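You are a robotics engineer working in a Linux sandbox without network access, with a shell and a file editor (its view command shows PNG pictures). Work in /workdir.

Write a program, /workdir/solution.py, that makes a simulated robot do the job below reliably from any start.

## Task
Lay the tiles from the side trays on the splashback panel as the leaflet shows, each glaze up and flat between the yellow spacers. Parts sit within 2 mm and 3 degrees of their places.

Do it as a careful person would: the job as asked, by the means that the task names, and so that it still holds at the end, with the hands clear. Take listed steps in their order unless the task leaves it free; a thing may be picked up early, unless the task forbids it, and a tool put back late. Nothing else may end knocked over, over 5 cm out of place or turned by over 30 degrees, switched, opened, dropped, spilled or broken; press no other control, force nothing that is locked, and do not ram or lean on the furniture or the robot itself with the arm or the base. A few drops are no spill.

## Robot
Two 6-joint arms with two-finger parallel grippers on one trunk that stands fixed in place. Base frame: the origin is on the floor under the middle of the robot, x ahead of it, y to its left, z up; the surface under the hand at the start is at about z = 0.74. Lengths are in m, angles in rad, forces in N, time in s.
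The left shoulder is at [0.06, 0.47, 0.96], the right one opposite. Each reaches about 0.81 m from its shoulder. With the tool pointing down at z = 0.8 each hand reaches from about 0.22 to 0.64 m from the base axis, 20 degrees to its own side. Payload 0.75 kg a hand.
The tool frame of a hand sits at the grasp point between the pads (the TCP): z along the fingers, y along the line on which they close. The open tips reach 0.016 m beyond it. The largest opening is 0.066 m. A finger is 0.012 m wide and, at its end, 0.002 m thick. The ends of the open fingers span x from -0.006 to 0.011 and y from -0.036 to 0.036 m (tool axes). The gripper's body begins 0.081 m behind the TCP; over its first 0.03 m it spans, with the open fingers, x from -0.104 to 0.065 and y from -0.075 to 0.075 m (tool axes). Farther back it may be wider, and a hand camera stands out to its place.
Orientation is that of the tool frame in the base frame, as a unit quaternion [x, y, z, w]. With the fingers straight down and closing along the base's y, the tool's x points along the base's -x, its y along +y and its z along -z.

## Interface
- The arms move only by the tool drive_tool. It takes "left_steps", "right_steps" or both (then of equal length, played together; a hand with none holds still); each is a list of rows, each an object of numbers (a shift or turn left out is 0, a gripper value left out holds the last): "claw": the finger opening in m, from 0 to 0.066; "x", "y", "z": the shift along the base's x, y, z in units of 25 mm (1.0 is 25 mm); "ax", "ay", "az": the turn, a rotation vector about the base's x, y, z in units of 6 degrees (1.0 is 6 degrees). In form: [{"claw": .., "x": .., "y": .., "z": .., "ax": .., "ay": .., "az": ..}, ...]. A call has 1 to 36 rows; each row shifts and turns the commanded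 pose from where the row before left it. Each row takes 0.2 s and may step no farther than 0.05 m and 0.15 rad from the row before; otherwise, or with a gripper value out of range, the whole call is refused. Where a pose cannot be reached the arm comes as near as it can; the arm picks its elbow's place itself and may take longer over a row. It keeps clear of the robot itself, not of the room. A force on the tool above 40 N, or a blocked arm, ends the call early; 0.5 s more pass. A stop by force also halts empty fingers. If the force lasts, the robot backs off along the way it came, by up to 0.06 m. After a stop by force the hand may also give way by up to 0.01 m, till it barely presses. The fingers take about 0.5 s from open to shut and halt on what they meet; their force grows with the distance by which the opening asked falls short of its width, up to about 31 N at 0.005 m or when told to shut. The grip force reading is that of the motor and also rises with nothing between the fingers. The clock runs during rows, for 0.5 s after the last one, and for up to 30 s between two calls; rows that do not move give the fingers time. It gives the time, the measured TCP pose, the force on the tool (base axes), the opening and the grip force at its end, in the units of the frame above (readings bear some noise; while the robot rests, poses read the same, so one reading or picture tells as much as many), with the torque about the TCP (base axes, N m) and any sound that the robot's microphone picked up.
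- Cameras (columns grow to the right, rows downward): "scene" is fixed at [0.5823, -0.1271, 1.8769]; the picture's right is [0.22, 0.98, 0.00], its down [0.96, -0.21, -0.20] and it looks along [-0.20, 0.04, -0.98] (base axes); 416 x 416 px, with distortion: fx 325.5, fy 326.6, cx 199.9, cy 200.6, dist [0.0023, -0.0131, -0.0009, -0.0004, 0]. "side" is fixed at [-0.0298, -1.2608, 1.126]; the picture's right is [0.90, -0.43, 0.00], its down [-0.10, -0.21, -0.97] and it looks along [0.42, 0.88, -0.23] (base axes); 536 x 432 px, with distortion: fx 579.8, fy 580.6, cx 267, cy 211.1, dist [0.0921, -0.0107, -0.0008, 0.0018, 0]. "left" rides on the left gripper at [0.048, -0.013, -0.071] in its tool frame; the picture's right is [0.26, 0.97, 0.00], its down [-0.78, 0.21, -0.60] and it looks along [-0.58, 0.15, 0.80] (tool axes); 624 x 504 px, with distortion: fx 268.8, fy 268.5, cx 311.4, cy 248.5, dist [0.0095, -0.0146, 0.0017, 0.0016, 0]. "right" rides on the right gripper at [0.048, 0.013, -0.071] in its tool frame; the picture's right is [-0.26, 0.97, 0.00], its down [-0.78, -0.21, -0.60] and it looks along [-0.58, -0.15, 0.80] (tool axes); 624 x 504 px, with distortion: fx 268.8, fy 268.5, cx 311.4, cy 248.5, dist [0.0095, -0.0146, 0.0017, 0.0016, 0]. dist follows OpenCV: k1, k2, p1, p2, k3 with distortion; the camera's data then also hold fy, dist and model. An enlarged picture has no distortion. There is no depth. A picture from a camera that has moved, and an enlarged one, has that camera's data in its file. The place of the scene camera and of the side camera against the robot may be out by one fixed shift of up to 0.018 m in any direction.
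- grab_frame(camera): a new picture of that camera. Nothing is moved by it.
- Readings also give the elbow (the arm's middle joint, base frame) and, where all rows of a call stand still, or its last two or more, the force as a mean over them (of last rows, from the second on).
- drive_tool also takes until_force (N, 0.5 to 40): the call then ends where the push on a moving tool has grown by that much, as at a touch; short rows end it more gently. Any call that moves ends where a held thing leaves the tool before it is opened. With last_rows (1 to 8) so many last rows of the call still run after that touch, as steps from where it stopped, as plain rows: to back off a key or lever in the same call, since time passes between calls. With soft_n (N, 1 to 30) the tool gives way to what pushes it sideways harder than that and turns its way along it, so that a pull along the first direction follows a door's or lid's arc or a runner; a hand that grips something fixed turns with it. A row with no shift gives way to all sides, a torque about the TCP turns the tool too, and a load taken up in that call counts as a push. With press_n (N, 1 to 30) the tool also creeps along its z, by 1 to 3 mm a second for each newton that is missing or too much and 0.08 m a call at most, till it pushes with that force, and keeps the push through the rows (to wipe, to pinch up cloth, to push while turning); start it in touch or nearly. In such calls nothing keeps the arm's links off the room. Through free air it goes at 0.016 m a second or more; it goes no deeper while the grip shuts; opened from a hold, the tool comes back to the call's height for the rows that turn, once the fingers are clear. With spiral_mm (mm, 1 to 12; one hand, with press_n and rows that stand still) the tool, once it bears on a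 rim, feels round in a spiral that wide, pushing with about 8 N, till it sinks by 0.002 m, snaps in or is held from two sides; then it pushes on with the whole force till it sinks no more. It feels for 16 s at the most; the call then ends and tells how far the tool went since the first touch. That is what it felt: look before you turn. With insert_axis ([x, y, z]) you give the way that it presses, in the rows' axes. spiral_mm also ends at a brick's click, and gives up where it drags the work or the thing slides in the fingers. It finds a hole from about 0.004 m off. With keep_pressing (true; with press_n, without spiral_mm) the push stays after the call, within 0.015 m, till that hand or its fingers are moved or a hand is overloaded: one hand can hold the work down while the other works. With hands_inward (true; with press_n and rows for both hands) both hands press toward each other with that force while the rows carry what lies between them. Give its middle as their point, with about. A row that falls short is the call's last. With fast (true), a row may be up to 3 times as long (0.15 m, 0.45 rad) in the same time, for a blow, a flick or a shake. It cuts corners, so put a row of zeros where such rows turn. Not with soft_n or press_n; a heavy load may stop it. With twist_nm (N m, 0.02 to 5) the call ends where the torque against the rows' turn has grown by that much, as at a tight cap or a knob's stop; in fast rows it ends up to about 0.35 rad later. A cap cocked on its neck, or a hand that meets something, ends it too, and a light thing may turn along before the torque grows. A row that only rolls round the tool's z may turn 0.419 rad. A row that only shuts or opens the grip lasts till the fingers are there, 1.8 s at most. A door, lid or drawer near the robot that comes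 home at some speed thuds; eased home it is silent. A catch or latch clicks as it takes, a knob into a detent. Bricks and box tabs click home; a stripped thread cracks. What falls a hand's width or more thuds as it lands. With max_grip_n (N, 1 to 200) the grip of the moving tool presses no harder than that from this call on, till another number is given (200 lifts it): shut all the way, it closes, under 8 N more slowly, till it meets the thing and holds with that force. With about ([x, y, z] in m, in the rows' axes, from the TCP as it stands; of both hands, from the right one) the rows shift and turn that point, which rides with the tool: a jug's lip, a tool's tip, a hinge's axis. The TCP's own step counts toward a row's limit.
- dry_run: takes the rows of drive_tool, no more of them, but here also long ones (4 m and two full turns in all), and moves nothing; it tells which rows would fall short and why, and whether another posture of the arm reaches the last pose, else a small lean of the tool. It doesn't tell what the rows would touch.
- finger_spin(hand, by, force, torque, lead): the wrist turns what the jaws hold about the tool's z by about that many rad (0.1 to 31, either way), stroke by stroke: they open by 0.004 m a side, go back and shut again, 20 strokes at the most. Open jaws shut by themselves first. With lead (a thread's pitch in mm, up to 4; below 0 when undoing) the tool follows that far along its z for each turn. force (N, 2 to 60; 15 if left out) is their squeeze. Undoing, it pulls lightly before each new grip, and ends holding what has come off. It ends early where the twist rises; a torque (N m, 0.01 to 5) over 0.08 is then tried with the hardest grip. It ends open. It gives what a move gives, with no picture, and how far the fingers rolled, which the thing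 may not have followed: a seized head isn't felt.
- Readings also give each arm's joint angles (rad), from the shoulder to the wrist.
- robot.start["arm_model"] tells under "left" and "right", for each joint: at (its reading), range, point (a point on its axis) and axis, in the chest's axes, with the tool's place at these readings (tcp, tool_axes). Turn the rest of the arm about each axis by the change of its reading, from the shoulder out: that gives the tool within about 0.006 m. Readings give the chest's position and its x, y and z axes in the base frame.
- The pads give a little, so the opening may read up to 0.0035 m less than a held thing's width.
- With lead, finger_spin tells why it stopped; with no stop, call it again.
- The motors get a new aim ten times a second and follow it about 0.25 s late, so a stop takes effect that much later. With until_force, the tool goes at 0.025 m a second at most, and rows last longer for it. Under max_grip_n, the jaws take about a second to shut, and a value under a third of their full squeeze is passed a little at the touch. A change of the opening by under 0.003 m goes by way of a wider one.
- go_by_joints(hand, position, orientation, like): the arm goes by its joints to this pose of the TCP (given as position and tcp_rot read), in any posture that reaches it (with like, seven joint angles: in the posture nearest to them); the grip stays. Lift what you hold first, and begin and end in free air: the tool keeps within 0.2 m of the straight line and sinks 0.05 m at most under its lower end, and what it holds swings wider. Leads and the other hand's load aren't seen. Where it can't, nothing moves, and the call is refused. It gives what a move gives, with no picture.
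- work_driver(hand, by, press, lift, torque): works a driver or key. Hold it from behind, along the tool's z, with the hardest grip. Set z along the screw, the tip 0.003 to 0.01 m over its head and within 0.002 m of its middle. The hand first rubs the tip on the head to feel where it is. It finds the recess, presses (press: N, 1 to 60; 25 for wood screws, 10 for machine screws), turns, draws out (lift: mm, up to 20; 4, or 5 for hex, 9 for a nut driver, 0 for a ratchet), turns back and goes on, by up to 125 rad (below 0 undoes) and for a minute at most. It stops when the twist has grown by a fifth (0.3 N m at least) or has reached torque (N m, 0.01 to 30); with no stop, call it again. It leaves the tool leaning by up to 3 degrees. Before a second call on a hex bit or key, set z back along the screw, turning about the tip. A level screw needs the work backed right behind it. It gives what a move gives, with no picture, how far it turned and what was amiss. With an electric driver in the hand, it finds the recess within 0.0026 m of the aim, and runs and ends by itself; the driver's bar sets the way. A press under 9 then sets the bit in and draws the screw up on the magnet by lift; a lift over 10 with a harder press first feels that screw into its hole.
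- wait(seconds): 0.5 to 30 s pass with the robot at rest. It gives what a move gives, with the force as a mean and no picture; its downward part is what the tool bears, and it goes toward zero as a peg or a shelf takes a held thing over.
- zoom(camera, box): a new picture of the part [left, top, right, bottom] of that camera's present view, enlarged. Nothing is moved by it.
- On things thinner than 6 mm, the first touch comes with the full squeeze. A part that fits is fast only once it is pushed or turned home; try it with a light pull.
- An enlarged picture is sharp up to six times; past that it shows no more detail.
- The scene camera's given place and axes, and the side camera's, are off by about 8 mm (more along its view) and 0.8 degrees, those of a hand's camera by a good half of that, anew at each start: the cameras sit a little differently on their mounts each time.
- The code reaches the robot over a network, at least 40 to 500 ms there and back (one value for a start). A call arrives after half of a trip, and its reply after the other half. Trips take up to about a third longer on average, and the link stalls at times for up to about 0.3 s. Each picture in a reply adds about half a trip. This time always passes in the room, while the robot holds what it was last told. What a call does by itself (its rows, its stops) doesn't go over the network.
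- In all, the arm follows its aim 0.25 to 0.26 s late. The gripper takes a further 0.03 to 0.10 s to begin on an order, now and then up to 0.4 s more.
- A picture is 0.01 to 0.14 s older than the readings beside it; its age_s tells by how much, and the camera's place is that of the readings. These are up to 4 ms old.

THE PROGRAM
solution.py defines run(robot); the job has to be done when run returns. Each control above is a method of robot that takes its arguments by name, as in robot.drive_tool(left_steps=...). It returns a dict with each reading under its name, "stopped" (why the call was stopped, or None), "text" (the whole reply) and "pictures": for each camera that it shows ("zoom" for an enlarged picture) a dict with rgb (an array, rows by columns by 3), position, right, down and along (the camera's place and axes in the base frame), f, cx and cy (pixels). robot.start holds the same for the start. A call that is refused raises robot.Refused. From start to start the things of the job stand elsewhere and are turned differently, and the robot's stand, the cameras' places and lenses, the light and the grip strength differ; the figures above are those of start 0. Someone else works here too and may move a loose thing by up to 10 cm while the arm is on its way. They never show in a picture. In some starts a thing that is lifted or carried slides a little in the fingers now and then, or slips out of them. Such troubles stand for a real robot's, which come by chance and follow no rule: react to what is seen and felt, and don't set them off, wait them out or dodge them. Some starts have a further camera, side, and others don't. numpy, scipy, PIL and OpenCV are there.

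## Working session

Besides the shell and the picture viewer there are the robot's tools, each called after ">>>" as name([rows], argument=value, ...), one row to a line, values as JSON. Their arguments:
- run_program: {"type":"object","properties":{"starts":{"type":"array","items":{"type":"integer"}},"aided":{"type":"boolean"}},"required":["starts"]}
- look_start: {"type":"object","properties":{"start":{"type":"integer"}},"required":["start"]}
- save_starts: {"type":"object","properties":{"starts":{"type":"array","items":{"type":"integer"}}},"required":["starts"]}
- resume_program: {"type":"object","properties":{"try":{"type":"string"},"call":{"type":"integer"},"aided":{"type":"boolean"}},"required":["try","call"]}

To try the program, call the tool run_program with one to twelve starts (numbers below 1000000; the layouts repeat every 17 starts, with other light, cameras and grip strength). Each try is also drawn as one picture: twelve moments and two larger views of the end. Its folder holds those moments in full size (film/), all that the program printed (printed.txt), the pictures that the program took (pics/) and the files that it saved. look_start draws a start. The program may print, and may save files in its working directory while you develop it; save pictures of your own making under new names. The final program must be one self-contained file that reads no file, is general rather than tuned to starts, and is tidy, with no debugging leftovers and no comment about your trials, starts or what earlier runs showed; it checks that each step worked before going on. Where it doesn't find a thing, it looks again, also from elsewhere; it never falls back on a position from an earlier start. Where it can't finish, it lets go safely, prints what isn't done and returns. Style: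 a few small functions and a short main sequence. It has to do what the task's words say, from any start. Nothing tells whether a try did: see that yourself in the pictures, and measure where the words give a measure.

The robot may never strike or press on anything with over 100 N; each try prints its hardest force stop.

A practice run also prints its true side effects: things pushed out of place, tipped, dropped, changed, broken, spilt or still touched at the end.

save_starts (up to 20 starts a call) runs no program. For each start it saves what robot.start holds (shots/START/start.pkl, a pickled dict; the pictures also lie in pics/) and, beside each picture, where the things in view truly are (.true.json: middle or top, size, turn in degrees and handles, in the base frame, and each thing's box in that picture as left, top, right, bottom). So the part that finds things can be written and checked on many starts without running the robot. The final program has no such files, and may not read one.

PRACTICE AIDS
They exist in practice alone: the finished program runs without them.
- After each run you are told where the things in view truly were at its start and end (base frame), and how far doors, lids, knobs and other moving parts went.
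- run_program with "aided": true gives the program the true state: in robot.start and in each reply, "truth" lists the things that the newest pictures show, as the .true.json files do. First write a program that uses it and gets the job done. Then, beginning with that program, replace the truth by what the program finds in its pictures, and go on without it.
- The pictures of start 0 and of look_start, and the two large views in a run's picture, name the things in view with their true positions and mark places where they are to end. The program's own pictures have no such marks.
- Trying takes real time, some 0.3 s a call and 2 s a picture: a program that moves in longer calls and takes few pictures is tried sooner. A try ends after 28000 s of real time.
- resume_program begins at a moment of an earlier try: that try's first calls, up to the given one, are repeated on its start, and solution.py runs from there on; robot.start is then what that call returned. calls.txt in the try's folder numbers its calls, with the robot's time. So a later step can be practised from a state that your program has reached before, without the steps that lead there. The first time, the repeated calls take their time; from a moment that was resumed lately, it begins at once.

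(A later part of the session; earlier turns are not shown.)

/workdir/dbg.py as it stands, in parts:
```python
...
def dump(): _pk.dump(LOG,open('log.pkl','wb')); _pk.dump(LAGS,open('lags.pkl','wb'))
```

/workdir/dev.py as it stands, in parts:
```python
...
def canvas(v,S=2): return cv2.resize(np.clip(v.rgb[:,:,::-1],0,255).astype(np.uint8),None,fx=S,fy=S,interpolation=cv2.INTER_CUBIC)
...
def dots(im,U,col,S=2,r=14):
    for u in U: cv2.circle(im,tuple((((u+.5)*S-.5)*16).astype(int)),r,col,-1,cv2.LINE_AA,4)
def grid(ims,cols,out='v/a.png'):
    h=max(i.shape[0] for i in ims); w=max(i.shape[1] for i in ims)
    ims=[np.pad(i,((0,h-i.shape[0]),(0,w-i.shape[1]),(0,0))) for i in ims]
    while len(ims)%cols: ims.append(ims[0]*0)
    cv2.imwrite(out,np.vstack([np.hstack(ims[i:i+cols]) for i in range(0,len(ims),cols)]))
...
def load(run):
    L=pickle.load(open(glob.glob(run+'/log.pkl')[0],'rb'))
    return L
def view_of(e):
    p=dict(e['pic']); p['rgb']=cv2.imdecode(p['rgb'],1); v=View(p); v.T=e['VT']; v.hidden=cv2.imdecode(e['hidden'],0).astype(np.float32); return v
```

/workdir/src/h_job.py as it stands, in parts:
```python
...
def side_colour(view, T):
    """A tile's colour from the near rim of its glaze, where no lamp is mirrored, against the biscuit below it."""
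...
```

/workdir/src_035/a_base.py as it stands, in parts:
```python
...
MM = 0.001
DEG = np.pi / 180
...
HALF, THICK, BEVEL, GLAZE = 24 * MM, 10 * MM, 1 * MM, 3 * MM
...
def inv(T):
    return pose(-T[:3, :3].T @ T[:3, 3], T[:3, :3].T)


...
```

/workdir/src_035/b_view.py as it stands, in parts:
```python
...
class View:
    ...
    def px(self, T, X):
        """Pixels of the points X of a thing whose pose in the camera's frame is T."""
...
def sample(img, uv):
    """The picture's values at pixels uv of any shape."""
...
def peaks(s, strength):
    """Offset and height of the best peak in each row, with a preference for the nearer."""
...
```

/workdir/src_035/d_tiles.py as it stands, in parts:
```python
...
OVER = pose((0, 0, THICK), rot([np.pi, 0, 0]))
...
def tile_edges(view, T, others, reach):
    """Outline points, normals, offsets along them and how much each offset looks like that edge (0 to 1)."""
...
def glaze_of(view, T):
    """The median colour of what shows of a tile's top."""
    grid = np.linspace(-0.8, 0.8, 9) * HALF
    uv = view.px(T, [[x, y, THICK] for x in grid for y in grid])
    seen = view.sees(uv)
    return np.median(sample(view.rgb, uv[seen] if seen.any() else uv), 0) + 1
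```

```bash
cd /workdir; cat sab6.py; echo ------; cat sab4.py; echo ------; cat dbg.py; echo -----; cat mk.sh final.sh res.sh ctx.sh; echo ----; cat dev.py show.py sh2.py ix.py; ls runs | tail -40
```

```text
# dev only: drops tiles on their way, near rims and the panel's edge, and recovers them
_tiles_for = Site.tiles_for
GIVEN_UP = []
def only_strays(self, colour):
    tiles = _tiles_for(self, colour)
    tiles = [t for t in tiles if all(apart(t.place, g) > 0.02 for g in GIVEN_UP)] or tiles
    return [t for t in tiles if t.stray] or tiles
Site.tiles_for = only_strays
def drop_one(site, arms, cell, dice):
    arm, tile, place, grip, direct = next_move(site, arms, cell, site.colours[cell])
    if tile.stray: return None
    for other in arms:
        if other is not arm: other.park()
    approach(site, arm, tile, place, grip); pick(site, arm, tile, place, grip)
    goal = site.panel @ cell_pose(cell) if direct else site.free_spot()
    g = inv(arm.mount @ arm.held)
    path = arm.route(arm.true_pose(), raised(goal @ g, carry_rise(goal)))
    mode = dice.choice(["rim", "rim", "edge", "edge", "any", "corner"])
    for _ in range(400):
        i = dice.integers(len(path) - 1) if len(path) > 1 else 0
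        T = path[i] @ inv(g)
        T = pose(np.r_[dice.normal(0, .02, 2), dice.uniform(0, .008)]) @ T @ pose(R=rot(dice.normal(0, 1, 3) * [5 * DEG, 10 * DEG, 10 * DEG]))
        if mode == "corner":
            tray, half = min(site.trays, key=lambda t: apart(t[0], place))
            c = min(apply(tray, ring(1, 0) * [*(half - .028), 0]), key=lambda c: norm(c - place[:3, 3]))
            T = pose(c - place[:3, 3] + np.r_[dice.normal(0, .002, 2), 0.02]) @ place
            if _ > 30: mode = "rim"
        X = T[:3, 3]
        ok = {"rim": site.off_rims(X) < .034, "edge": -.01 < site.off_panel(X) < .04}.get(mode, True)
        low = apply(T, BODY)[:, 2].min()
        if ok and arm.room(T @ g) > 0 and (low > .778 or mode == "corner"): break
    arm.travel(T @ g); arm.grip(0.064); arm.lift(0.03)
    say("DROPPED", mode, X * 1e3)
    return mode, X
def lay_all(site, arms):
    dice = np.random.default_rng(int(site.panel[0, 3] * 1e6) + SEED)
    out = []
    for cell in list(site.colours):
        site.patience = 100
        if cell in site.laid: continue
        try:
            r = drop_one(site, arms, cell, dice)
        except Trouble as t:
            say("sab trouble", t); r = "own", np.zeros(3)
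        n0 = len(LOG)
        if r: look_again(site, arms, site.colours[cell])
        fill(site, arms, cell)
        used = 100 - site.patience
        say("RESULT", cell, r and r[0], used, cell in site.laid, "log", n0, len(LOG))
        out.append("%s%d%s" % (r[0][0] if r else "-", used, "" if cell in site.laid else "FAIL"))
        if cell not in site.laid: GIVEN_UP.extend(t.place for t in site.loose if t.stray and (t.failed or t.unclear))
        if used == 0:
            for e in LOG[n0:]: e["pic"] = e["hidden"] = None
    clear_hands(site, arms); site.survey()
    print(" ".join(out))
SEED = 0
------

# dev only: stands tiles on edge, to practise the recovery
_lay_all = lay_all
def stand(site, arms, goal, name):
    options = [(best_move(site, arm, t, goal), arm, t) for arm in arms for t in site.loose if not t.stray and t.colour == name]
    (cost, place, grip), arm, tile = min(options, key=lambda o: o[0][0])
    if cost == np.inf: return False
    for other in arms:
        if other is not arm: other.park()
    approach(site, arm, tile, place, grip); pick(site, arm, tile, place, grip)
    g = goal @ inv(arm.mount @ arm.held)
    arm.lift(0.05); arm.travel(raised(g, 0.05)); arm.settle(g, 2, rise=0.015); arm.grip(OPEN); site.loose.remove(tile); arm.lift(0.06)
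    say("STOOD", name, apply(goal, [0, 0, THICK / 2]) * 1e3); return place
def upright(x, y, z, yaw, tilt):
    T = flat(x, y, 0, yaw) @ pose(R=rot([0, tilt * DEG, 0]))
    return raised(T, z + 1 * MM - apply(T, BODY)[:, 2].min())
def lay_all(site, arms):
    dice = np.random.default_rng(int(site.panel[0, 3] * 1e6))
    front = site.free_spot()[0, 3]
    freed = []
    def tries(make, name):
        for _ in range(12):
            try: r = stand(site, arms, make(), name)
            except Trouble as t:
                say("sab trouble", t); clear_hands(site, arms); site.survey(); return
            if r is not False: freed.append(r); return
    tries(lambda: upright(front + dice.uniform(-.04, .01), dice.uniform(-.2, -.1), TABLE_Z, -dice.uniform(40, 120) * DEG, 90), "white")
    tries(lambda: upright(front + dice.uniform(-.04, .01), dice.uniform(.06, .16), TABLE_Z, dice.uniform(40, 120) * DEG, 90), "black")
    if freed: tries(lambda: upright(*freed[0][:2, 3], TRAY_Z, -dice.uniform(60, 130) * DEG, 90), "white")
    side = apply(site.panel, [dice.uniform(0, .03), 8 * PITCH + .015 + .016, 0])
    tries(lambda: upright(*side[:2], TABLE_Z, dice.uniform(85, 95) * DEG, dice.uniform(65, 75)), "blue")
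    clear_hands(site, arms)
    LOG[:] = [e for e in LOG if e["tag"] == "survey"][:6]
    look_again(site, arms, "white")
    order = [c for c in site.colours if c[0] == 2][:3] + [(1, 5), (1, 4)]
    for cell in order:
        fill(site, arms, cell)
    clear_hands(site, arms); site.survey()
    print("loose", len(site.loose), "stray", [(t.colour, t.steep) for t in site.loose if t.stray])
    site.colours = {}
------
import pickle as _pk, time as _tm
np.set_printoptions(precision=2,suppress=True,linewidth=200)
U6=np.array([1e3]*3+[57.3]*3)
LOG=[]; LAGS=[]
_vi=View.__init__
def _init(self,pic,gain=1.0):
    _vi(self,pic,gain); self.pic=pic if gain==1 else dict(pic,rgb=np.clip(self.rgb,0,255).astype(np.uint8))
View.__init__=_init
def rec(tag,view,**k):
    p=dict(view.pic); p['rgb']=cv2.imencode('.png',p['rgb'])[1]
    LOG.append(dict(tag=tag,pic=p,VT=view.T,hidden=cv2.imencode('.png',(view.hidden>0).astype(np.uint8))[1],**k))
def say(*a):
    with open('notes.txt','a') as f: print(*a,file=f)
def dump(): _pk.dump(LOG,open('log.pkl','wb')); _pk.dump(LAGS,open('lags.pkl','wb'))
-----
#!/bin/bash
cd /workdir; cat src/[a-y]_*.py dbg.py $@ > solution.py; python3 -m py_compile solution.py
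#!/bin/bash
cd /workdir; cat src/[a-y]_*.py | grep -v '#DBG$' | sed 's/^#REL//' > ${1:-solution.py}; python3 -m py_compile ${1:-solution.py}
#!/bin/bash
# res.sh run "cell": notes of the fill that ended with this RESULT
python3 - "$@" <<'P'
import sys,re
L=open('runs/%s/notes.txt'%sys.argv[1].replace('_','_start')).read().split('\n')
idx=[i for i,l in enumerate(L) if l.startswith('RESULT')]
k=[j for j,i in enumerate(idx) if L[i].startswith('RESULT '+sys.argv[2])][0]
a=idx[k-1]+1 if k else 0
out=[re.sub(r'\[ ','[',re.sub(' +',' ',l))[:int(sys.argv[4]) if len(sys.argv)>4 else 140] for l in L[a:idx[k]+1]]
n=int(sys.argv[3]) if len(sys.argv)>3 else 40
print('\n'.join(out[:n]+(['...',out[-1]] if len(out)>n else [])))
P
#!/bin/bash
# ctx.sh run pattern before after [maxcount]
grep -m${5:-1} -B$3 -A$4 -E "$2" runs/${1/_/_start}/notes.txt | sed -E 's/ +/ /g; s/\[ /[/g' | cut -c1-175
----
import glob,pickle,time,json,sys
for _f in sorted(glob.glob('/workdir/src/[a-y]_*.py')): exec(compile(open(_f).read(),_f,'exec'))
np.set_printoptions(precision=2,suppress=True,linewidth=200)
def canvas(v,S=2): return cv2.resize(np.clip(v.rgb[:,:,::-1],0,255).astype(np.uint8),None,fx=S,fy=S,interpolation=cv2.INTER_CUBIC)
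def poly(im,U,col,S=2,closed=True):
    if abs(U).max()<5000: cv2.polylines(im,[(((U+.5)*S-.5)*16).astype(np.int32)],closed,col,1,cv2.LINE_AA,4)
def dots(im,U,col,S=2,r=14):
    for u in U: cv2.circle(im,tuple((((u+.5)*S-.5)*16).astype(int)),r,col,-1,cv2.LINE_AA,4)
def grid(ims,cols,out='v/a.png'):
    h=max(i.shape[0] for i in ims); w=max(i.shape[1] for i in ims)
    ims=[np.pad(i,((0,h-i.shape[0]),(0,w-i.shape[1]),(0,0))) for i in ims]
    while len(ims)%cols: ims.append(ims[0]*0)
    cv2.imwrite(out,np.vstack([np.hstack(ims[i:i+cols]) for i in range(0,len(ims),cols)]))
U6=np.array([1e3]*3+[57.3]*3)
def load(run):
    L=pickle.load(open(glob.glob(run+'/log.pkl')[0],'rb'))
    return L
def view_of(e):
    p=dict(e['pic']); p['rgb']=cv2.imdecode(p['rgb'],1); v=View(p); v.T=e['VT']; v.hidden=cv2.imdecode(e['hidden'],0).astype(np.float32); return v
from dev import *
def draw(e,S=1.5):
    v=view_of(e); im=canvas(v,S); im=(255*(im/255.)**.75).astype(np.uint8)
    T=e['H'] if 'H' in e else e.get('T')
    if T is not None and 'colour' in e:
        X,n,k,_=tile_outline(v,T); dots(im,v.px(T,X),(0,0,255),S,12)
    if 'cell' in e:
        X,n,k=spacer_outline(v,e['T'],e['laid']+[inv(e['T'])@e['H']],np.zeros(3)); dots(im,v.px(e['T'],X),(255,0,255),S,10)
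    cv2.putText(im,'%s %s'%(e['tag'],e.get('h','')),(5,20),0,.7,(0,255,0),2)
    return im
if __name__=='__main__':
    L=load(sys.argv[1]); S=float(sys.argv[2]); cols=int(sys.argv[3])
    if len(sys.argv)==4: print([(i,e['tag']) for i,e in enumerate(L)])
    else: grid([draw(L[int(i)],S) for i in sys.argv[4:]],cols)
from show import *
# usage: sh2.py scale cols run:idx ...
S=float(sys.argv[1]); ims=[]; cache={}
for a in sys.argv[3:]:
    r,i=a.split(':'); r='runs/'+r.replace('_','_start')
    if r not in cache: cache[r]=load(r)
    e=cache[r][int(i)]
    if e['tag']=='nopanel':
        v=view_of(e); im=canvas(v,S); im=(255*(im/255.)**.75).astype(np.uint8)
        for T,c in ((e['guess'],(0,255,0)),(e['PT'],(255,0,255))):
            X,n,k=spacer_outline(v,T,e['tiles'],np.zeros(3)); dots(im,v.px(T,X),c,S,10)
    else: im=draw(e,S)
    ims.append(im)
grid(ims,int(sys.argv[2]))
from dev import *
L=load(sys.argv[1]); print([(i,e['tag']) for i,e in enumerate(L) if e['tag'] in sys.argv[2:]])
030_start92
031_start57
031_start74
031_start77
031_start80
031_start83
031_start92
032_start57
032_start74
032_start77
032_start80
032_start83
032_start89
033_start100
033_start101
033_start102
033_start103
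033_start104
033_start105
033_start109
033_start92
033_start96
033_start97
033_start98
033_start99
034_start100
034_start101
034_start99
035_start100
035_start101
035_start102
035_start103
035_start104
035_start105
035_start109
035_start92
035_start96
035_start97
035_start98
035_start99
```

```bash
cd /workdir; cat t50.py; cat t49.py; cat ends.py; du -sh runs; df -h /workdir | tail -1; nproc
```

```text
import re,glob,numpy as np
np.set_printoptions(precision=2,suppress=True,linewidth=200)
rows=[]
for f in sorted(glob.glob('runs/02[789]_*/notes.txt')+glob.glob('runs/03[2-5]_*/notes.txt')):
    want=None; L=open(f).read().split('\n')
    for i,l in enumerate(L):
        if l.startswith('MOVE'): want=l.split(')')[1].split()[0]; lean=int(re.search(r'lean (\d+)',l)[1]); arm=l.split(')')[1].split()[1]
        m=re.match(r' pick (\S+) \[.*?\] (\w+) \[(.*?)\] \[(.*?)\] \[(.*?)\]',l)
        if m and L[i+1].startswith('  held'):
            rim,body,top=(np.array(m[k].split(),float) for k in (3,4,5))
            rows.append((f[5:17],want,m[2],lean,rim,body,top,float(m[1])))
print(len(rows))
for c in ('white','blue','black','bare'):
    R=[r for r in rows if r[2]==c]
    F=np.array([[(r[4][2]/r[4][0])/(r[5][2]/r[5][0]), r[4][1]/r[5][1], (r[6][2]/r[6][0])/(r[5][2]/r[5][0]), r[6][2]/r[6][0]] for r in R])
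    print(c,len(R)); print(np.percentile(F,[0,1,5,50,95,99,100],axis=0).T)
    if c=='black':
        for r,f in zip(R,F):
            if f[0]<1.17 or f[2]<1.17: print('   ',r[0],r[1],r[3],r[4],r[5],r[6],f,r[7])
from dev import *
ims=[]
for s in (101,99,100):
    L=load('runs/033_start%d'%s)
    S=[e for e in L if e['tag']=='survey']
    P=[]
    for e in S[:6]:
        for sc,pl,g in e['found']:
            if pl[2,3]<0.75 and all(apart(pl,q)>0.03 for q in P): P.append(pl)
    for side,k in ((-1,1),(1,5)):
        Q=[p for p in P if p[1,3]*side>0.1]
        (x,y),size,deg=cv2.minAreaRect(np.float32([T[:2,3] for T in Q]))
        T=flat(x,y,TRAY_Z,deg*DEG); h=np.array(size)/2
        print(s,len(Q),h*1e3,deg)
        v=view_of(S[k]); im=canvas(v,1.5)
        for m,c in ((.036,(0,0,255)),):
            poly(im,v.px(inv(v.T)@T,ring(1,0)*[*(h+m),0]+[0,0,.008]),c,1.5)
        u=v.px(inv(v.T)@T,np.zeros((1,3)))[0]*1.5
        a,b=max(int(u[1])-230,0),max(int(u[0])-200,0)
        ims.append(im[a:a+460,b:b+400])
        if side<0:
            last=[pl for e in S[-6:] for sc,pl,g in e['found'] if pl[2,3]<0.75 and sc>.5]
            for pl in last: print('  last',(abs(apply(inv(T),pl[:3,3])[:2])-h)*1e3)
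grid(ims,3)
from dev import *
ims=[]
for r in sorted(glob.glob('runs/%s_*'%sys.argv[1])):
    e=load(r)[-1]; im=canvas(view_of(e),1); cv2.putText(im,r[5:],(5,20),0,.7,(0,0,255),2); ims.append(im)
grid(ims,4)
6.6G	runs
/dev/vda        252G  8.5G   73G  11% /
2
```

```bash
cd /workdir; ls -la runs/*/log.pkl | awk '{print $5/1e6, $9}' | tail -60 | column -c 200; cat > t51.py <<'E'
from dev import *
rows=[]
for r in sorted(glob.glob('runs/03[235]_*/log.pkl')+glob.glob('runs/029_*/log.pkl')):
    try: L=pickle.load(open(r,'rb'))
    except Exception as e: print(r,'bad'); continue
    for i,e in enumerate(L):
        if e['tag']=='held' and L[i-1]['tag']=='pick' and e['pic'] is not None:
            v=view_of(e); T=e['T']
            side = np.linspace([-HALF, -0.6 * HALF, 0], [-HALF, 0.6 * HALF, 0], 30)
            rim, body, foot = (np.median(sample(v.rgb, v.px(T, side + [0, 0, z * MM])), 0) + 1 for z in (8.1, 4.5, 1.5))
            eye=inv(T)[:3,3]
            rows.append((r[5:-8],i,L[i-1]['colour'],side_colour(v,T),rim,body,foot,glaze_of(v,T),np.arctan2(eye[2]-THICK,-eye[0])/DEG))
pickle.dump(rows,open('held2.pkl','wb')); print(len(rows))
E
time python3 t51.py
```

```text
579bash: column: command not found

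real	0m13.402s
user	0m11.692s
sys	0m1.562s
```

```bash
cd /workdir; cat > t52.py <<'E'
import pickle,numpy as np
np.set_printoptions(precision=2,suppress=True,linewidth=200)
R=pickle.load(open('held2.pkl','rb'))
h=lambda c:c[2]/c[0]
for c in ('white','blue','black','bare'):
    Q=[r for r in R if r[3]==c]
    F=np.array([[h(r[4])/h(r[5]), r[4][1]/r[5][1], h(r[7])/h(r[5]), r[7][1]/r[5][1], h(r[6])/h(r[5]), r[6][1]/r[5][1], r[8]] for r in Q])
    print(c,len(Q)); print(np.percentile(F,[0,1,5,50,95,99,100],axis=0).T)
    for r,f in zip(Q,F):
        if c=='bare' or r[2]!=c or f[0]<1.2: print('   ',r[0],r[1],r[2],r[4].round(),r[5].round(),r[6].round(),r[7].round(),f)
E
python3 t52.py
```

```text
white 342
[[ 1.3   1.3   1.31  1.34  1.36  1.38  1.4 ]
 [ 1.37  1.39  1.4   1.46  1.57  1.61  1.65]
 [ 1.19  1.21  1.25  1.33  1.39  1.41  1.44]
 [ 1.3   1.32  1.4   1.98  3.16  4.32  4.72]
 [ 0.98  0.98  0.99  1.    1.01  1.02  1.03]
 [ 0.96  0.98  0.99  1.01  1.03  1.05  1.06]
 [12.34 17.5  20.87 44.27 48.91 50.45 53.08]]
blue 105
[[ 2.2   2.44  2.89  3.86  7.32  7.91  8.49]
 [ 0.54  0.55  0.56  0.66  0.8   1.01  1.02]
 [ 1.7   1.84  2.11  2.71  3.53  4.3   4.81]
 [ 0.45  0.49  0.78  1.06  1.79  2.66  4.31]
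 [ 0.97  0.99  0.99  1.    1.01  1.02  1.02]
 [ 0.97  0.97  0.99  1.01  1.03  1.03  1.04]
 [17.89 18.2  21.3  44.46 48.38 49.69 52.15]]
    035_start100 44 white [30. 53. 73.] [66. 66. 52.] [67. 67. 53.] [ 69. 103. 163.] [ 3.09  0.79  3.    1.54  1.    1.01 32.35]
    035_start109 206 white [21. 36. 39.] [33. 35. 22.] [33. 34. 21.] [ 67.  94. 139.] [ 2.78  1.02  3.09  2.67  0.97  0.97 24.85]
    035_start97 332 white [ 55.  73. 110.] [114. 104.  86.] [117. 107.  90.] [ 44.  68. 114.] [ 2.69  0.7   3.48  0.66  1.01  1.03 27.93]
black 115
[[ 0.98  1.    1.23  1.47  1.59  1.67  2.05]
 [ 0.18  0.19  0.21  0.52  0.84  1.03  1.09]
 [ 0.91  0.97  1.23  1.32  1.43  1.44  1.44]
 [ 0.45  0.61  0.72  0.81  1.55  3.65  5.03]
 [ 0.98  0.98  0.99  1.    1.02  1.35  2.9 ]
 [ 0.95  0.97  0.98  1.01  1.03  1.46  1.67]
 [17.37 20.09 23.35 44.48 47.97 49.7  49.81]]
    035_start101 125 white [218. 217. 204.] [211. 209. 197.] [207. 206. 193.] [108. 132. 110.] [ 1.    1.04  1.09  0.63  1.    0.98 43.91]
    035_start102 254 bare [31. 38. 32.] [34. 40. 34.] [49. 67. 67.] [150. 160. 148.] [ 1.03  0.94  0.99  3.97  1.36  1.67 17.37]
    035_start102 258 black [72. 77. 70.] [61. 71. 61.] [64. 73. 63.] [107. 113. 103.] [ 0.98  1.09  0.97  1.59  0.99  1.03 46.59]
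    035_start104 352 white [94. 89. 71.] [99. 93. 75.] [103.  96.  78.] [114. 126. 121.] [ 1.    0.95  1.4   1.36  1.    1.03 49.81]
    035_start105 246 bare [36. 37. 27.] [40. 41. 30.] [24. 41. 52.] [202. 204. 191.] [ 0.99  0.92  1.26  5.03  2.9   1.02 21.97]
    035_start96 368 bare [77. 82. 73.] [78. 84. 75.] [103. 129. 128.] [110. 109.  95.] [ 1.    0.98  0.91  1.3   1.31  1.52 47.78]
bare 17
[[ 0.98  0.98  0.98  1.    1.02  1.02  1.02]
 [ 0.92  0.92  0.93  0.99  1.01  1.01  1.01]
 [ 0.93  0.94  0.94  1.02  1.08  1.1   1.1 ]
 [ 0.93  0.97  1.1   1.43  4.66  4.71  4.72]
 [ 1.34  1.34  1.34  1.36  1.66  2.41  2.6 ]
 [ 0.81  0.9   1.29  1.58  1.88  1.89  1.89]
 [11.67 11.74 12.03 45.   47.88 50.9  51.66]]
    033_start92 195 bare [78. 74. 57.] [81. 76. 59.] [106. 117. 104.] [125. 108.  84.] [ 1.01  0.97  0.93  1.41  1.35  1.53 45.38]
    033_start92 199 bare [30. 29. 20.] [31. 30. 21.] [51. 57. 47.] [157. 136. 109.] [ 0.98  0.94  1.03  4.45  1.37  1.85 11.67]
    035_start101 404 bare [104.  95.  74.] [105.  95.  74.] [138. 147. 132.] [131. 114.  91.] [ 1.    1.    0.99  1.2   1.36  1.55 44.05]
    035_start101 425 bare [78. 73. 56.] [79. 74. 58.] [104. 116. 103.] [119. 106.  85.] [ 0.99  0.98  0.98  1.43  1.36  1.57 46.93]
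    035_start101 438 bare [76. 72. 55.] [77. 73. 56.] [103. 114. 101.] [115. 103.  82.] [ 1.    0.99  0.98  1.41  1.36  1.57 46.84]
    035_start101 442 bare [38. 37. 27.] [42. 40. 29.] [62. 70. 60.] [175. 158. 131.] [ 0.98  0.92  1.06  3.9   1.38  1.72 19.4 ]
    035_start102 250 bare [70. 71. 55.] [71. 72. 56.] [ 98. 116. 103.] [111. 104.  85.] [ 1.    0.99  0.98  1.45  1.34  1.62 46.42]
    035_start105 242 bare [87. 82. 64.] [88. 83. 64.] [42. 67. 79.] [102.  94.  76.] [ 1.    1.    1.02  1.14  2.6   0.81 44.32]
    035_start105 251 bare [101.  95.  76.] [101.  94.  75.] [138. 149. 138.] [94. 88. 73.] [ 1.01  1.    1.03  0.93  1.35  1.58 45.  ]
    035_start105 255 bare [35. 35. 26.] [37. 38. 28.] [61. 71. 64.] [184. 176. 154.] [ 0.99  0.93  1.1   4.65  1.37  1.87 21.96]
    035_start109 184 bare [67. 63. 47.] [67. 62. 47.] [88. 96. 85.] [96. 88. 70.] [ 1.    1.    1.04  1.41  1.39  1.54 43.82]
    035_start109 188 bare [31. 32. 22.] [34. 35. 24.] [51. 60. 51.] [164. 152. 125.] [ 1.    0.93  1.07  4.37  1.42  1.73 12.11]
    035_start97 264 bare [85. 78. 60.] [84. 77. 59.] [104. 108.  99.] [151. 141. 114.] [ 1.01  1.01  1.08  1.83  1.36  1.41 51.66]
    035_start97 278 bare [85. 82. 61.] [86. 82. 62.] [109. 124. 108.] [140. 128. 103.] [ 1.    1.    1.02  1.56  1.38  1.51 46.11]
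    035_start97 299 bare [80. 80. 64.] [82. 82. 65.] [110. 131. 118.] [124. 114.  92.] [ 1.01  0.97  0.94  1.39  1.34  1.6  45.49]
    035_start97 312 bare [74. 74. 59.] [76. 75. 60.] [102. 120. 109.] [115. 105.  85.] [ 1.01  0.98  0.94  1.39  1.35  1.59 45.48]
    035_start97 316 bare [36. 37. 28.] [36. 37. 28.] [60. 70. 64.] [189. 176. 148.] [ 1.02  1.    1.    4.72  1.36  1.89 17.95]
```

```bash
cd /workdir; python3 sh2.py 1 3 035_101:124 035_101:125 035_104:351 035_104:352 035_102:257 035_102:258
```

```text
(no output)
```

View /workdir/v/a.png

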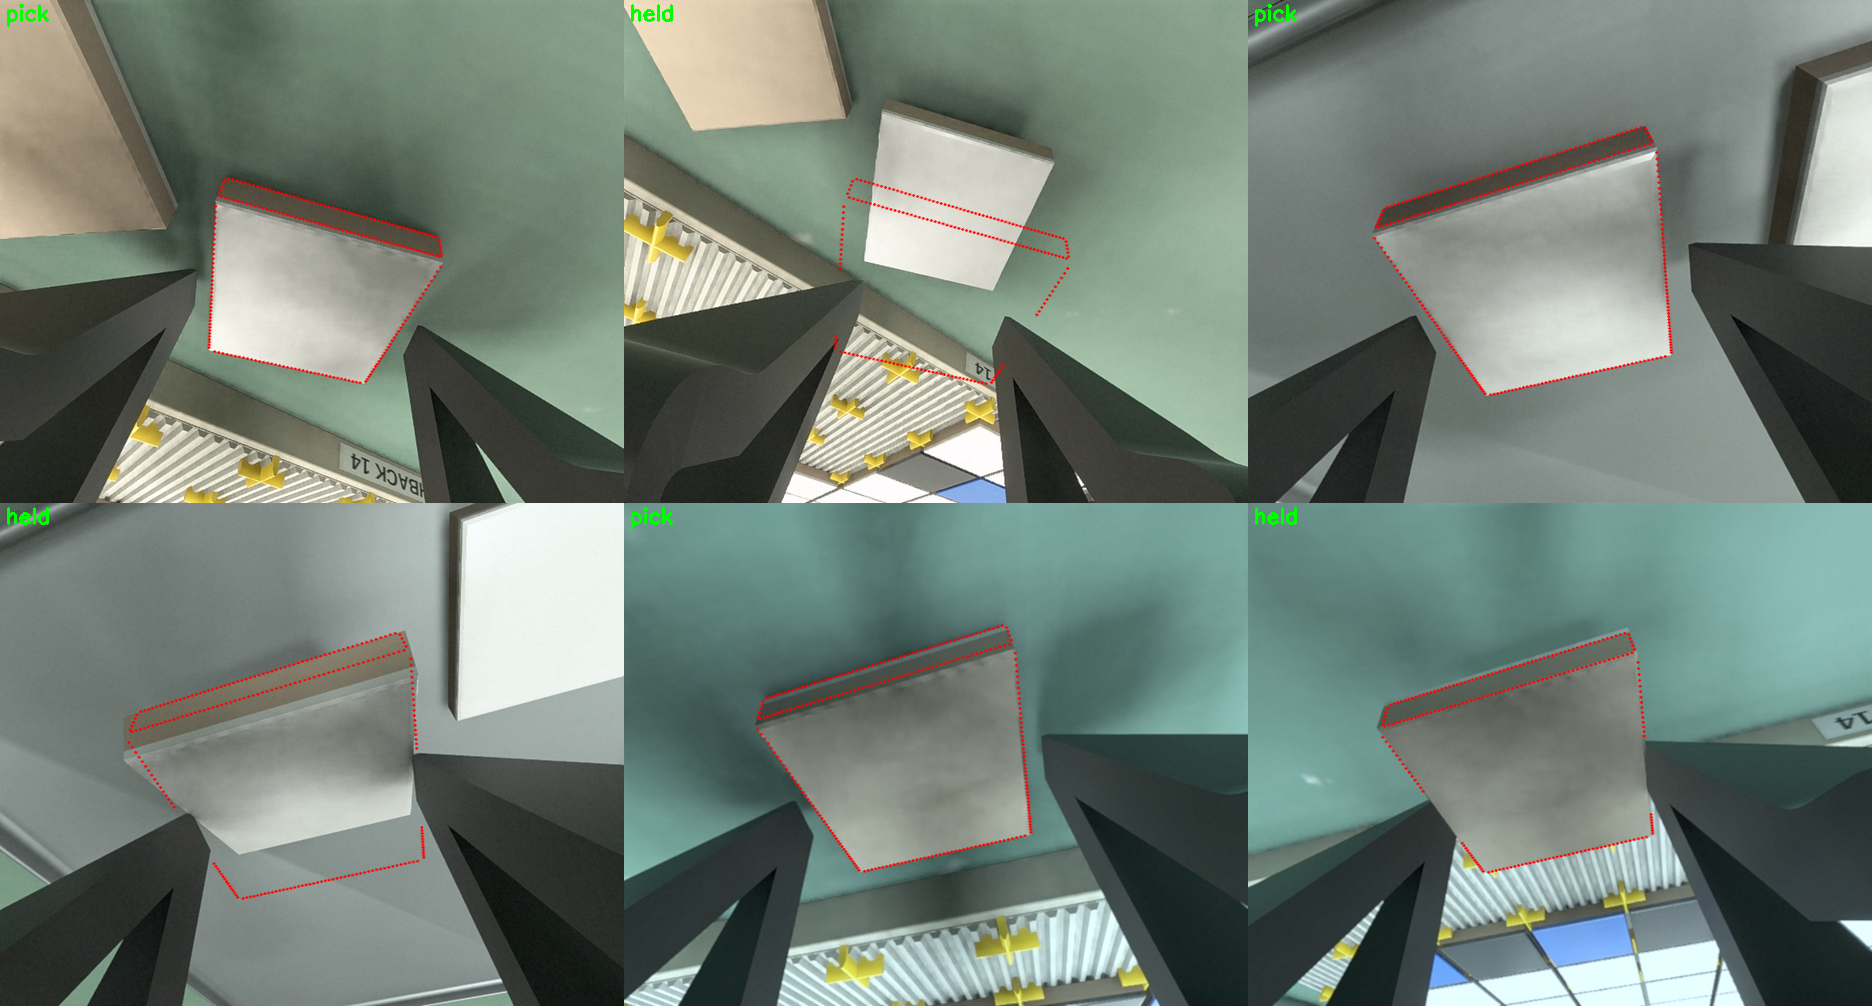

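```bash
cd /workdir; cat > t53.py <<'E'
from dev import *
rows=[]
for r in sorted(glob.glob('runs/03[235]_*/log.pkl')):
    try: L=pickle.load(open(r,'rb'))
    except Exception as e: continue
    bare=False
    for i,e in enumerate(L):
        if e['tag'] in('examine','pick'): bare=e['colour']=='bare'
        if e['tag'] in ('survey','laid'): bare=False
        if bare and e['tag'] in ('examine','spot','pick','held') and e['pic'] is not None: rows.append((r[5:-8],i,e))
pickle.dump(rows,open('bare.pkl','wb')); print(len(rows),[(r[0][4:],r[1],r[2]['tag'][0]) for r in rows])
E
python3 t53.py
cat > t54.py <<'E'
from dev import *
R=pickle.load(open('bare.pkl','rb')); ims=[]
for k in sys.argv[1:]:
    r,i,e=R[int(k)]; v=view_of(e); T=e['T']@OVER; S=1
    im=canvas(v,S); im=(255*(im/255.)**.75).astype(np.uint8)
    X,n,s,st=tile_edges(v,T,(),2); off,w=peaks(s,st); ok=(abs(off)<1.2)&(w>.25)
    dots(im,v.px(T,X[ok]),(0,255,0),S,12); dots(im,v.px(T,X[~ok]),(0,0,255),S,12)
    cv2.putText(im,'%s %d %s %.2f'%(r,i,e['tag'],ok.mean()),(5,20),0,.7,(0,255,0),2); ims.append(im)
grid(ims,3)
E
```

```text
166 [('start92', 191, 'e'), ('start92', 192, 's'), ('start92', 193, 'p'), ('start92', 194, 'p'), ('start92', 195, 'h'), ('start92', 196, 's'), ('start92', 197, 'p'), ('start92', 198, 'p'), ('start92', 199, 'h'), ('start101', 400, 'e'), ('start101', 401, 's'), ('start101', 402, 'p'), ('start101', 403, 'p'), ('start101', 404, 'h'), ('start101', 405, 's'), ('start101', 406, 'p'), ('start101', 413, 'e'), ('start101', 414, 'e'), ('start101', 421, 'e'), ('start101', 422, 's'), ('start101', 423, 'p'), ('start101', 424, 'p'), ('start101', 425, 'h'), ('start101', 426, 's'), ('start101', 427, 'p'), ('start101', 434, 'e'), ('start101', 435, 's'), ('start101', 436, 'p'), ('start101', 437, 'p'), ('start101',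 438, 'h'), ('start101', 439, 's'), ('start101', 440, 'p'), ('start101', 441, 'p'), ('start101', 442, 'h'), ('start102', 245, 'e'), ('start102', 246, 'e'), ('start102', 247, 's'), ('start102', 248, 'p'), ('start102', 249, 'p'), ('start102', 250, 'h'), ('start102', 251, 's'), ('start102', 252, 'p'), ('start102', 253, 'p'), ('start102', 254, 'h'), ('start102', 255, 's'), ('start102', 269, 'e'), ('start102', 270, 's'), ('start102', 271, 'p'), ('start102', 272, 'p'), ('start102', 280, 'p'), ('start102', 281, 'p'), ('start102', 282, 'p'), ('start102', 283, 'p'), ('start102', 291, 'p'), ('start102', 292, 'p'), ('start102', 293, 'p'), ('start102', 301, 'p'), ('start102', 302, 'p'), ('start102', 310, 'p'), ('start102', 311, 'p'), ('start102', 312, 'p'), ('start102', 320, 'p'), ('start102', 321, 'p'), ('start102', 322, 'p'), ('start102', 401, 'p'), ('start102', 402, 'p'), ('start102', 410, 'p'), ('start102', 411, 'p'), ('start102', 419, 'p'), ('start102', 420, 'p'), ('start102', 428, 'p'), ('start102', 429, 'p'), ('start102', 430, 'p'), ('start102', 438, 'p'), ('start102', 439, 'p'), ('start102', 440, 'p'), ('start102', 448, 'p'), ('start102', 449, 'p'), ('start102', 457, 'p'), ('start102', 458, 'p'), ('start102', 466, 'p'), ('start102', 467, 'p'), ('start102', 468, 'p'), ('start102', 469, 'p'), ('start102', 477, 'p'), ('start102', 478, 'p'), ('start102', 479, 'p'), ('start102', 487, 'p'), ('start102', 488, 'p'), ('start102', 489, 'p'), ('start102', 497, 'p'), ('start102', 498, 'p'), ('start102', 499, 'p'), ('start102', 507, 'p'), ('start102', 508, 'p'), ('start102', 516, 'p'), ('start102', 517, 'p'), ('start102', 518, 'p'), ('start102', 526, 'p'), ('start102', 527, 'p'), ('start105', 231, 'e'), ('start105', 232, 'e'), ('start105', 240, 'p'), ('start105', 241, 'p'), ('start105',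 242, 'h'), ('start105', 243, 's'), ('start105', 244, 'p'), ('start105', 245, 'p'), ('start105', 246, 'h'), ('start105', 247, 'e'), ('start105', 248, 's'), ('start105', 249, 'p'), ('start105', 250, 'p'), ('start105', 251, 'h'), ('start105', 252, 's'), ('start105', 253, 'p'), ('start105', 254, 'p'), ('start105', 255, 'h'), ('start109', 180, 'e'), ('start109', 181, 's'), ('start109', 182, 'p'), ('start109', 183, 'p'), ('start109', 184, 'h'), ('start109', 185, 's'), ('start109', 186, 'p'), ('start109', 187, 'p'), ('start109', 188, 'h'), ('start96', 363, 'e'), ('start96', 364, 'e'), ('start96', 365, 's'), ('start96', 366, 'p'), ('start96', 367, 'p'), ('start96', 368, 'h'), ('start97', 260, 'e'), ('start97', 261, 's'), ('start97', 262, 'p'), ('start97', 263, 'p'), ('start97', 264, 'h'), ('start97', 265, 's'), ('start97', 266, 'p'), ('start97', 273, 'e'), ('start97', 274, 'e'), ('start97', 275, 's'), ('start97', 276, 'p'), ('start97', 277, 'p'), ('start97', 278, 'h'), ('start97', 279, 's'), ('start97', 280, 'p'), ('start97', 287, 'e'), ('start97', 288, 'e'), ('start97', 295, 'e'), ('start97', 296, 's'), ('start97', 297, 'p'), ('start97', 298, 'p'), ('start97', 299, 'h'), ('start97', 300, 's'), ('start97', 301, 'p'), ('start97', 308, 'e'), ('start97', 309, 's'), ('start97', 310, 'p'), ('start97', 311, 'p'), ('start97', 312, 'h'), ('start97', 313, 's'), ('start97', 314, 'p'), ('start97', 315, 'p'), ('start97', 316, 'h')]
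```

```bash
cd /workdir; python3 t54.py 0 5 6 14 15 42 140 141 155
```

```text
(no output)
```

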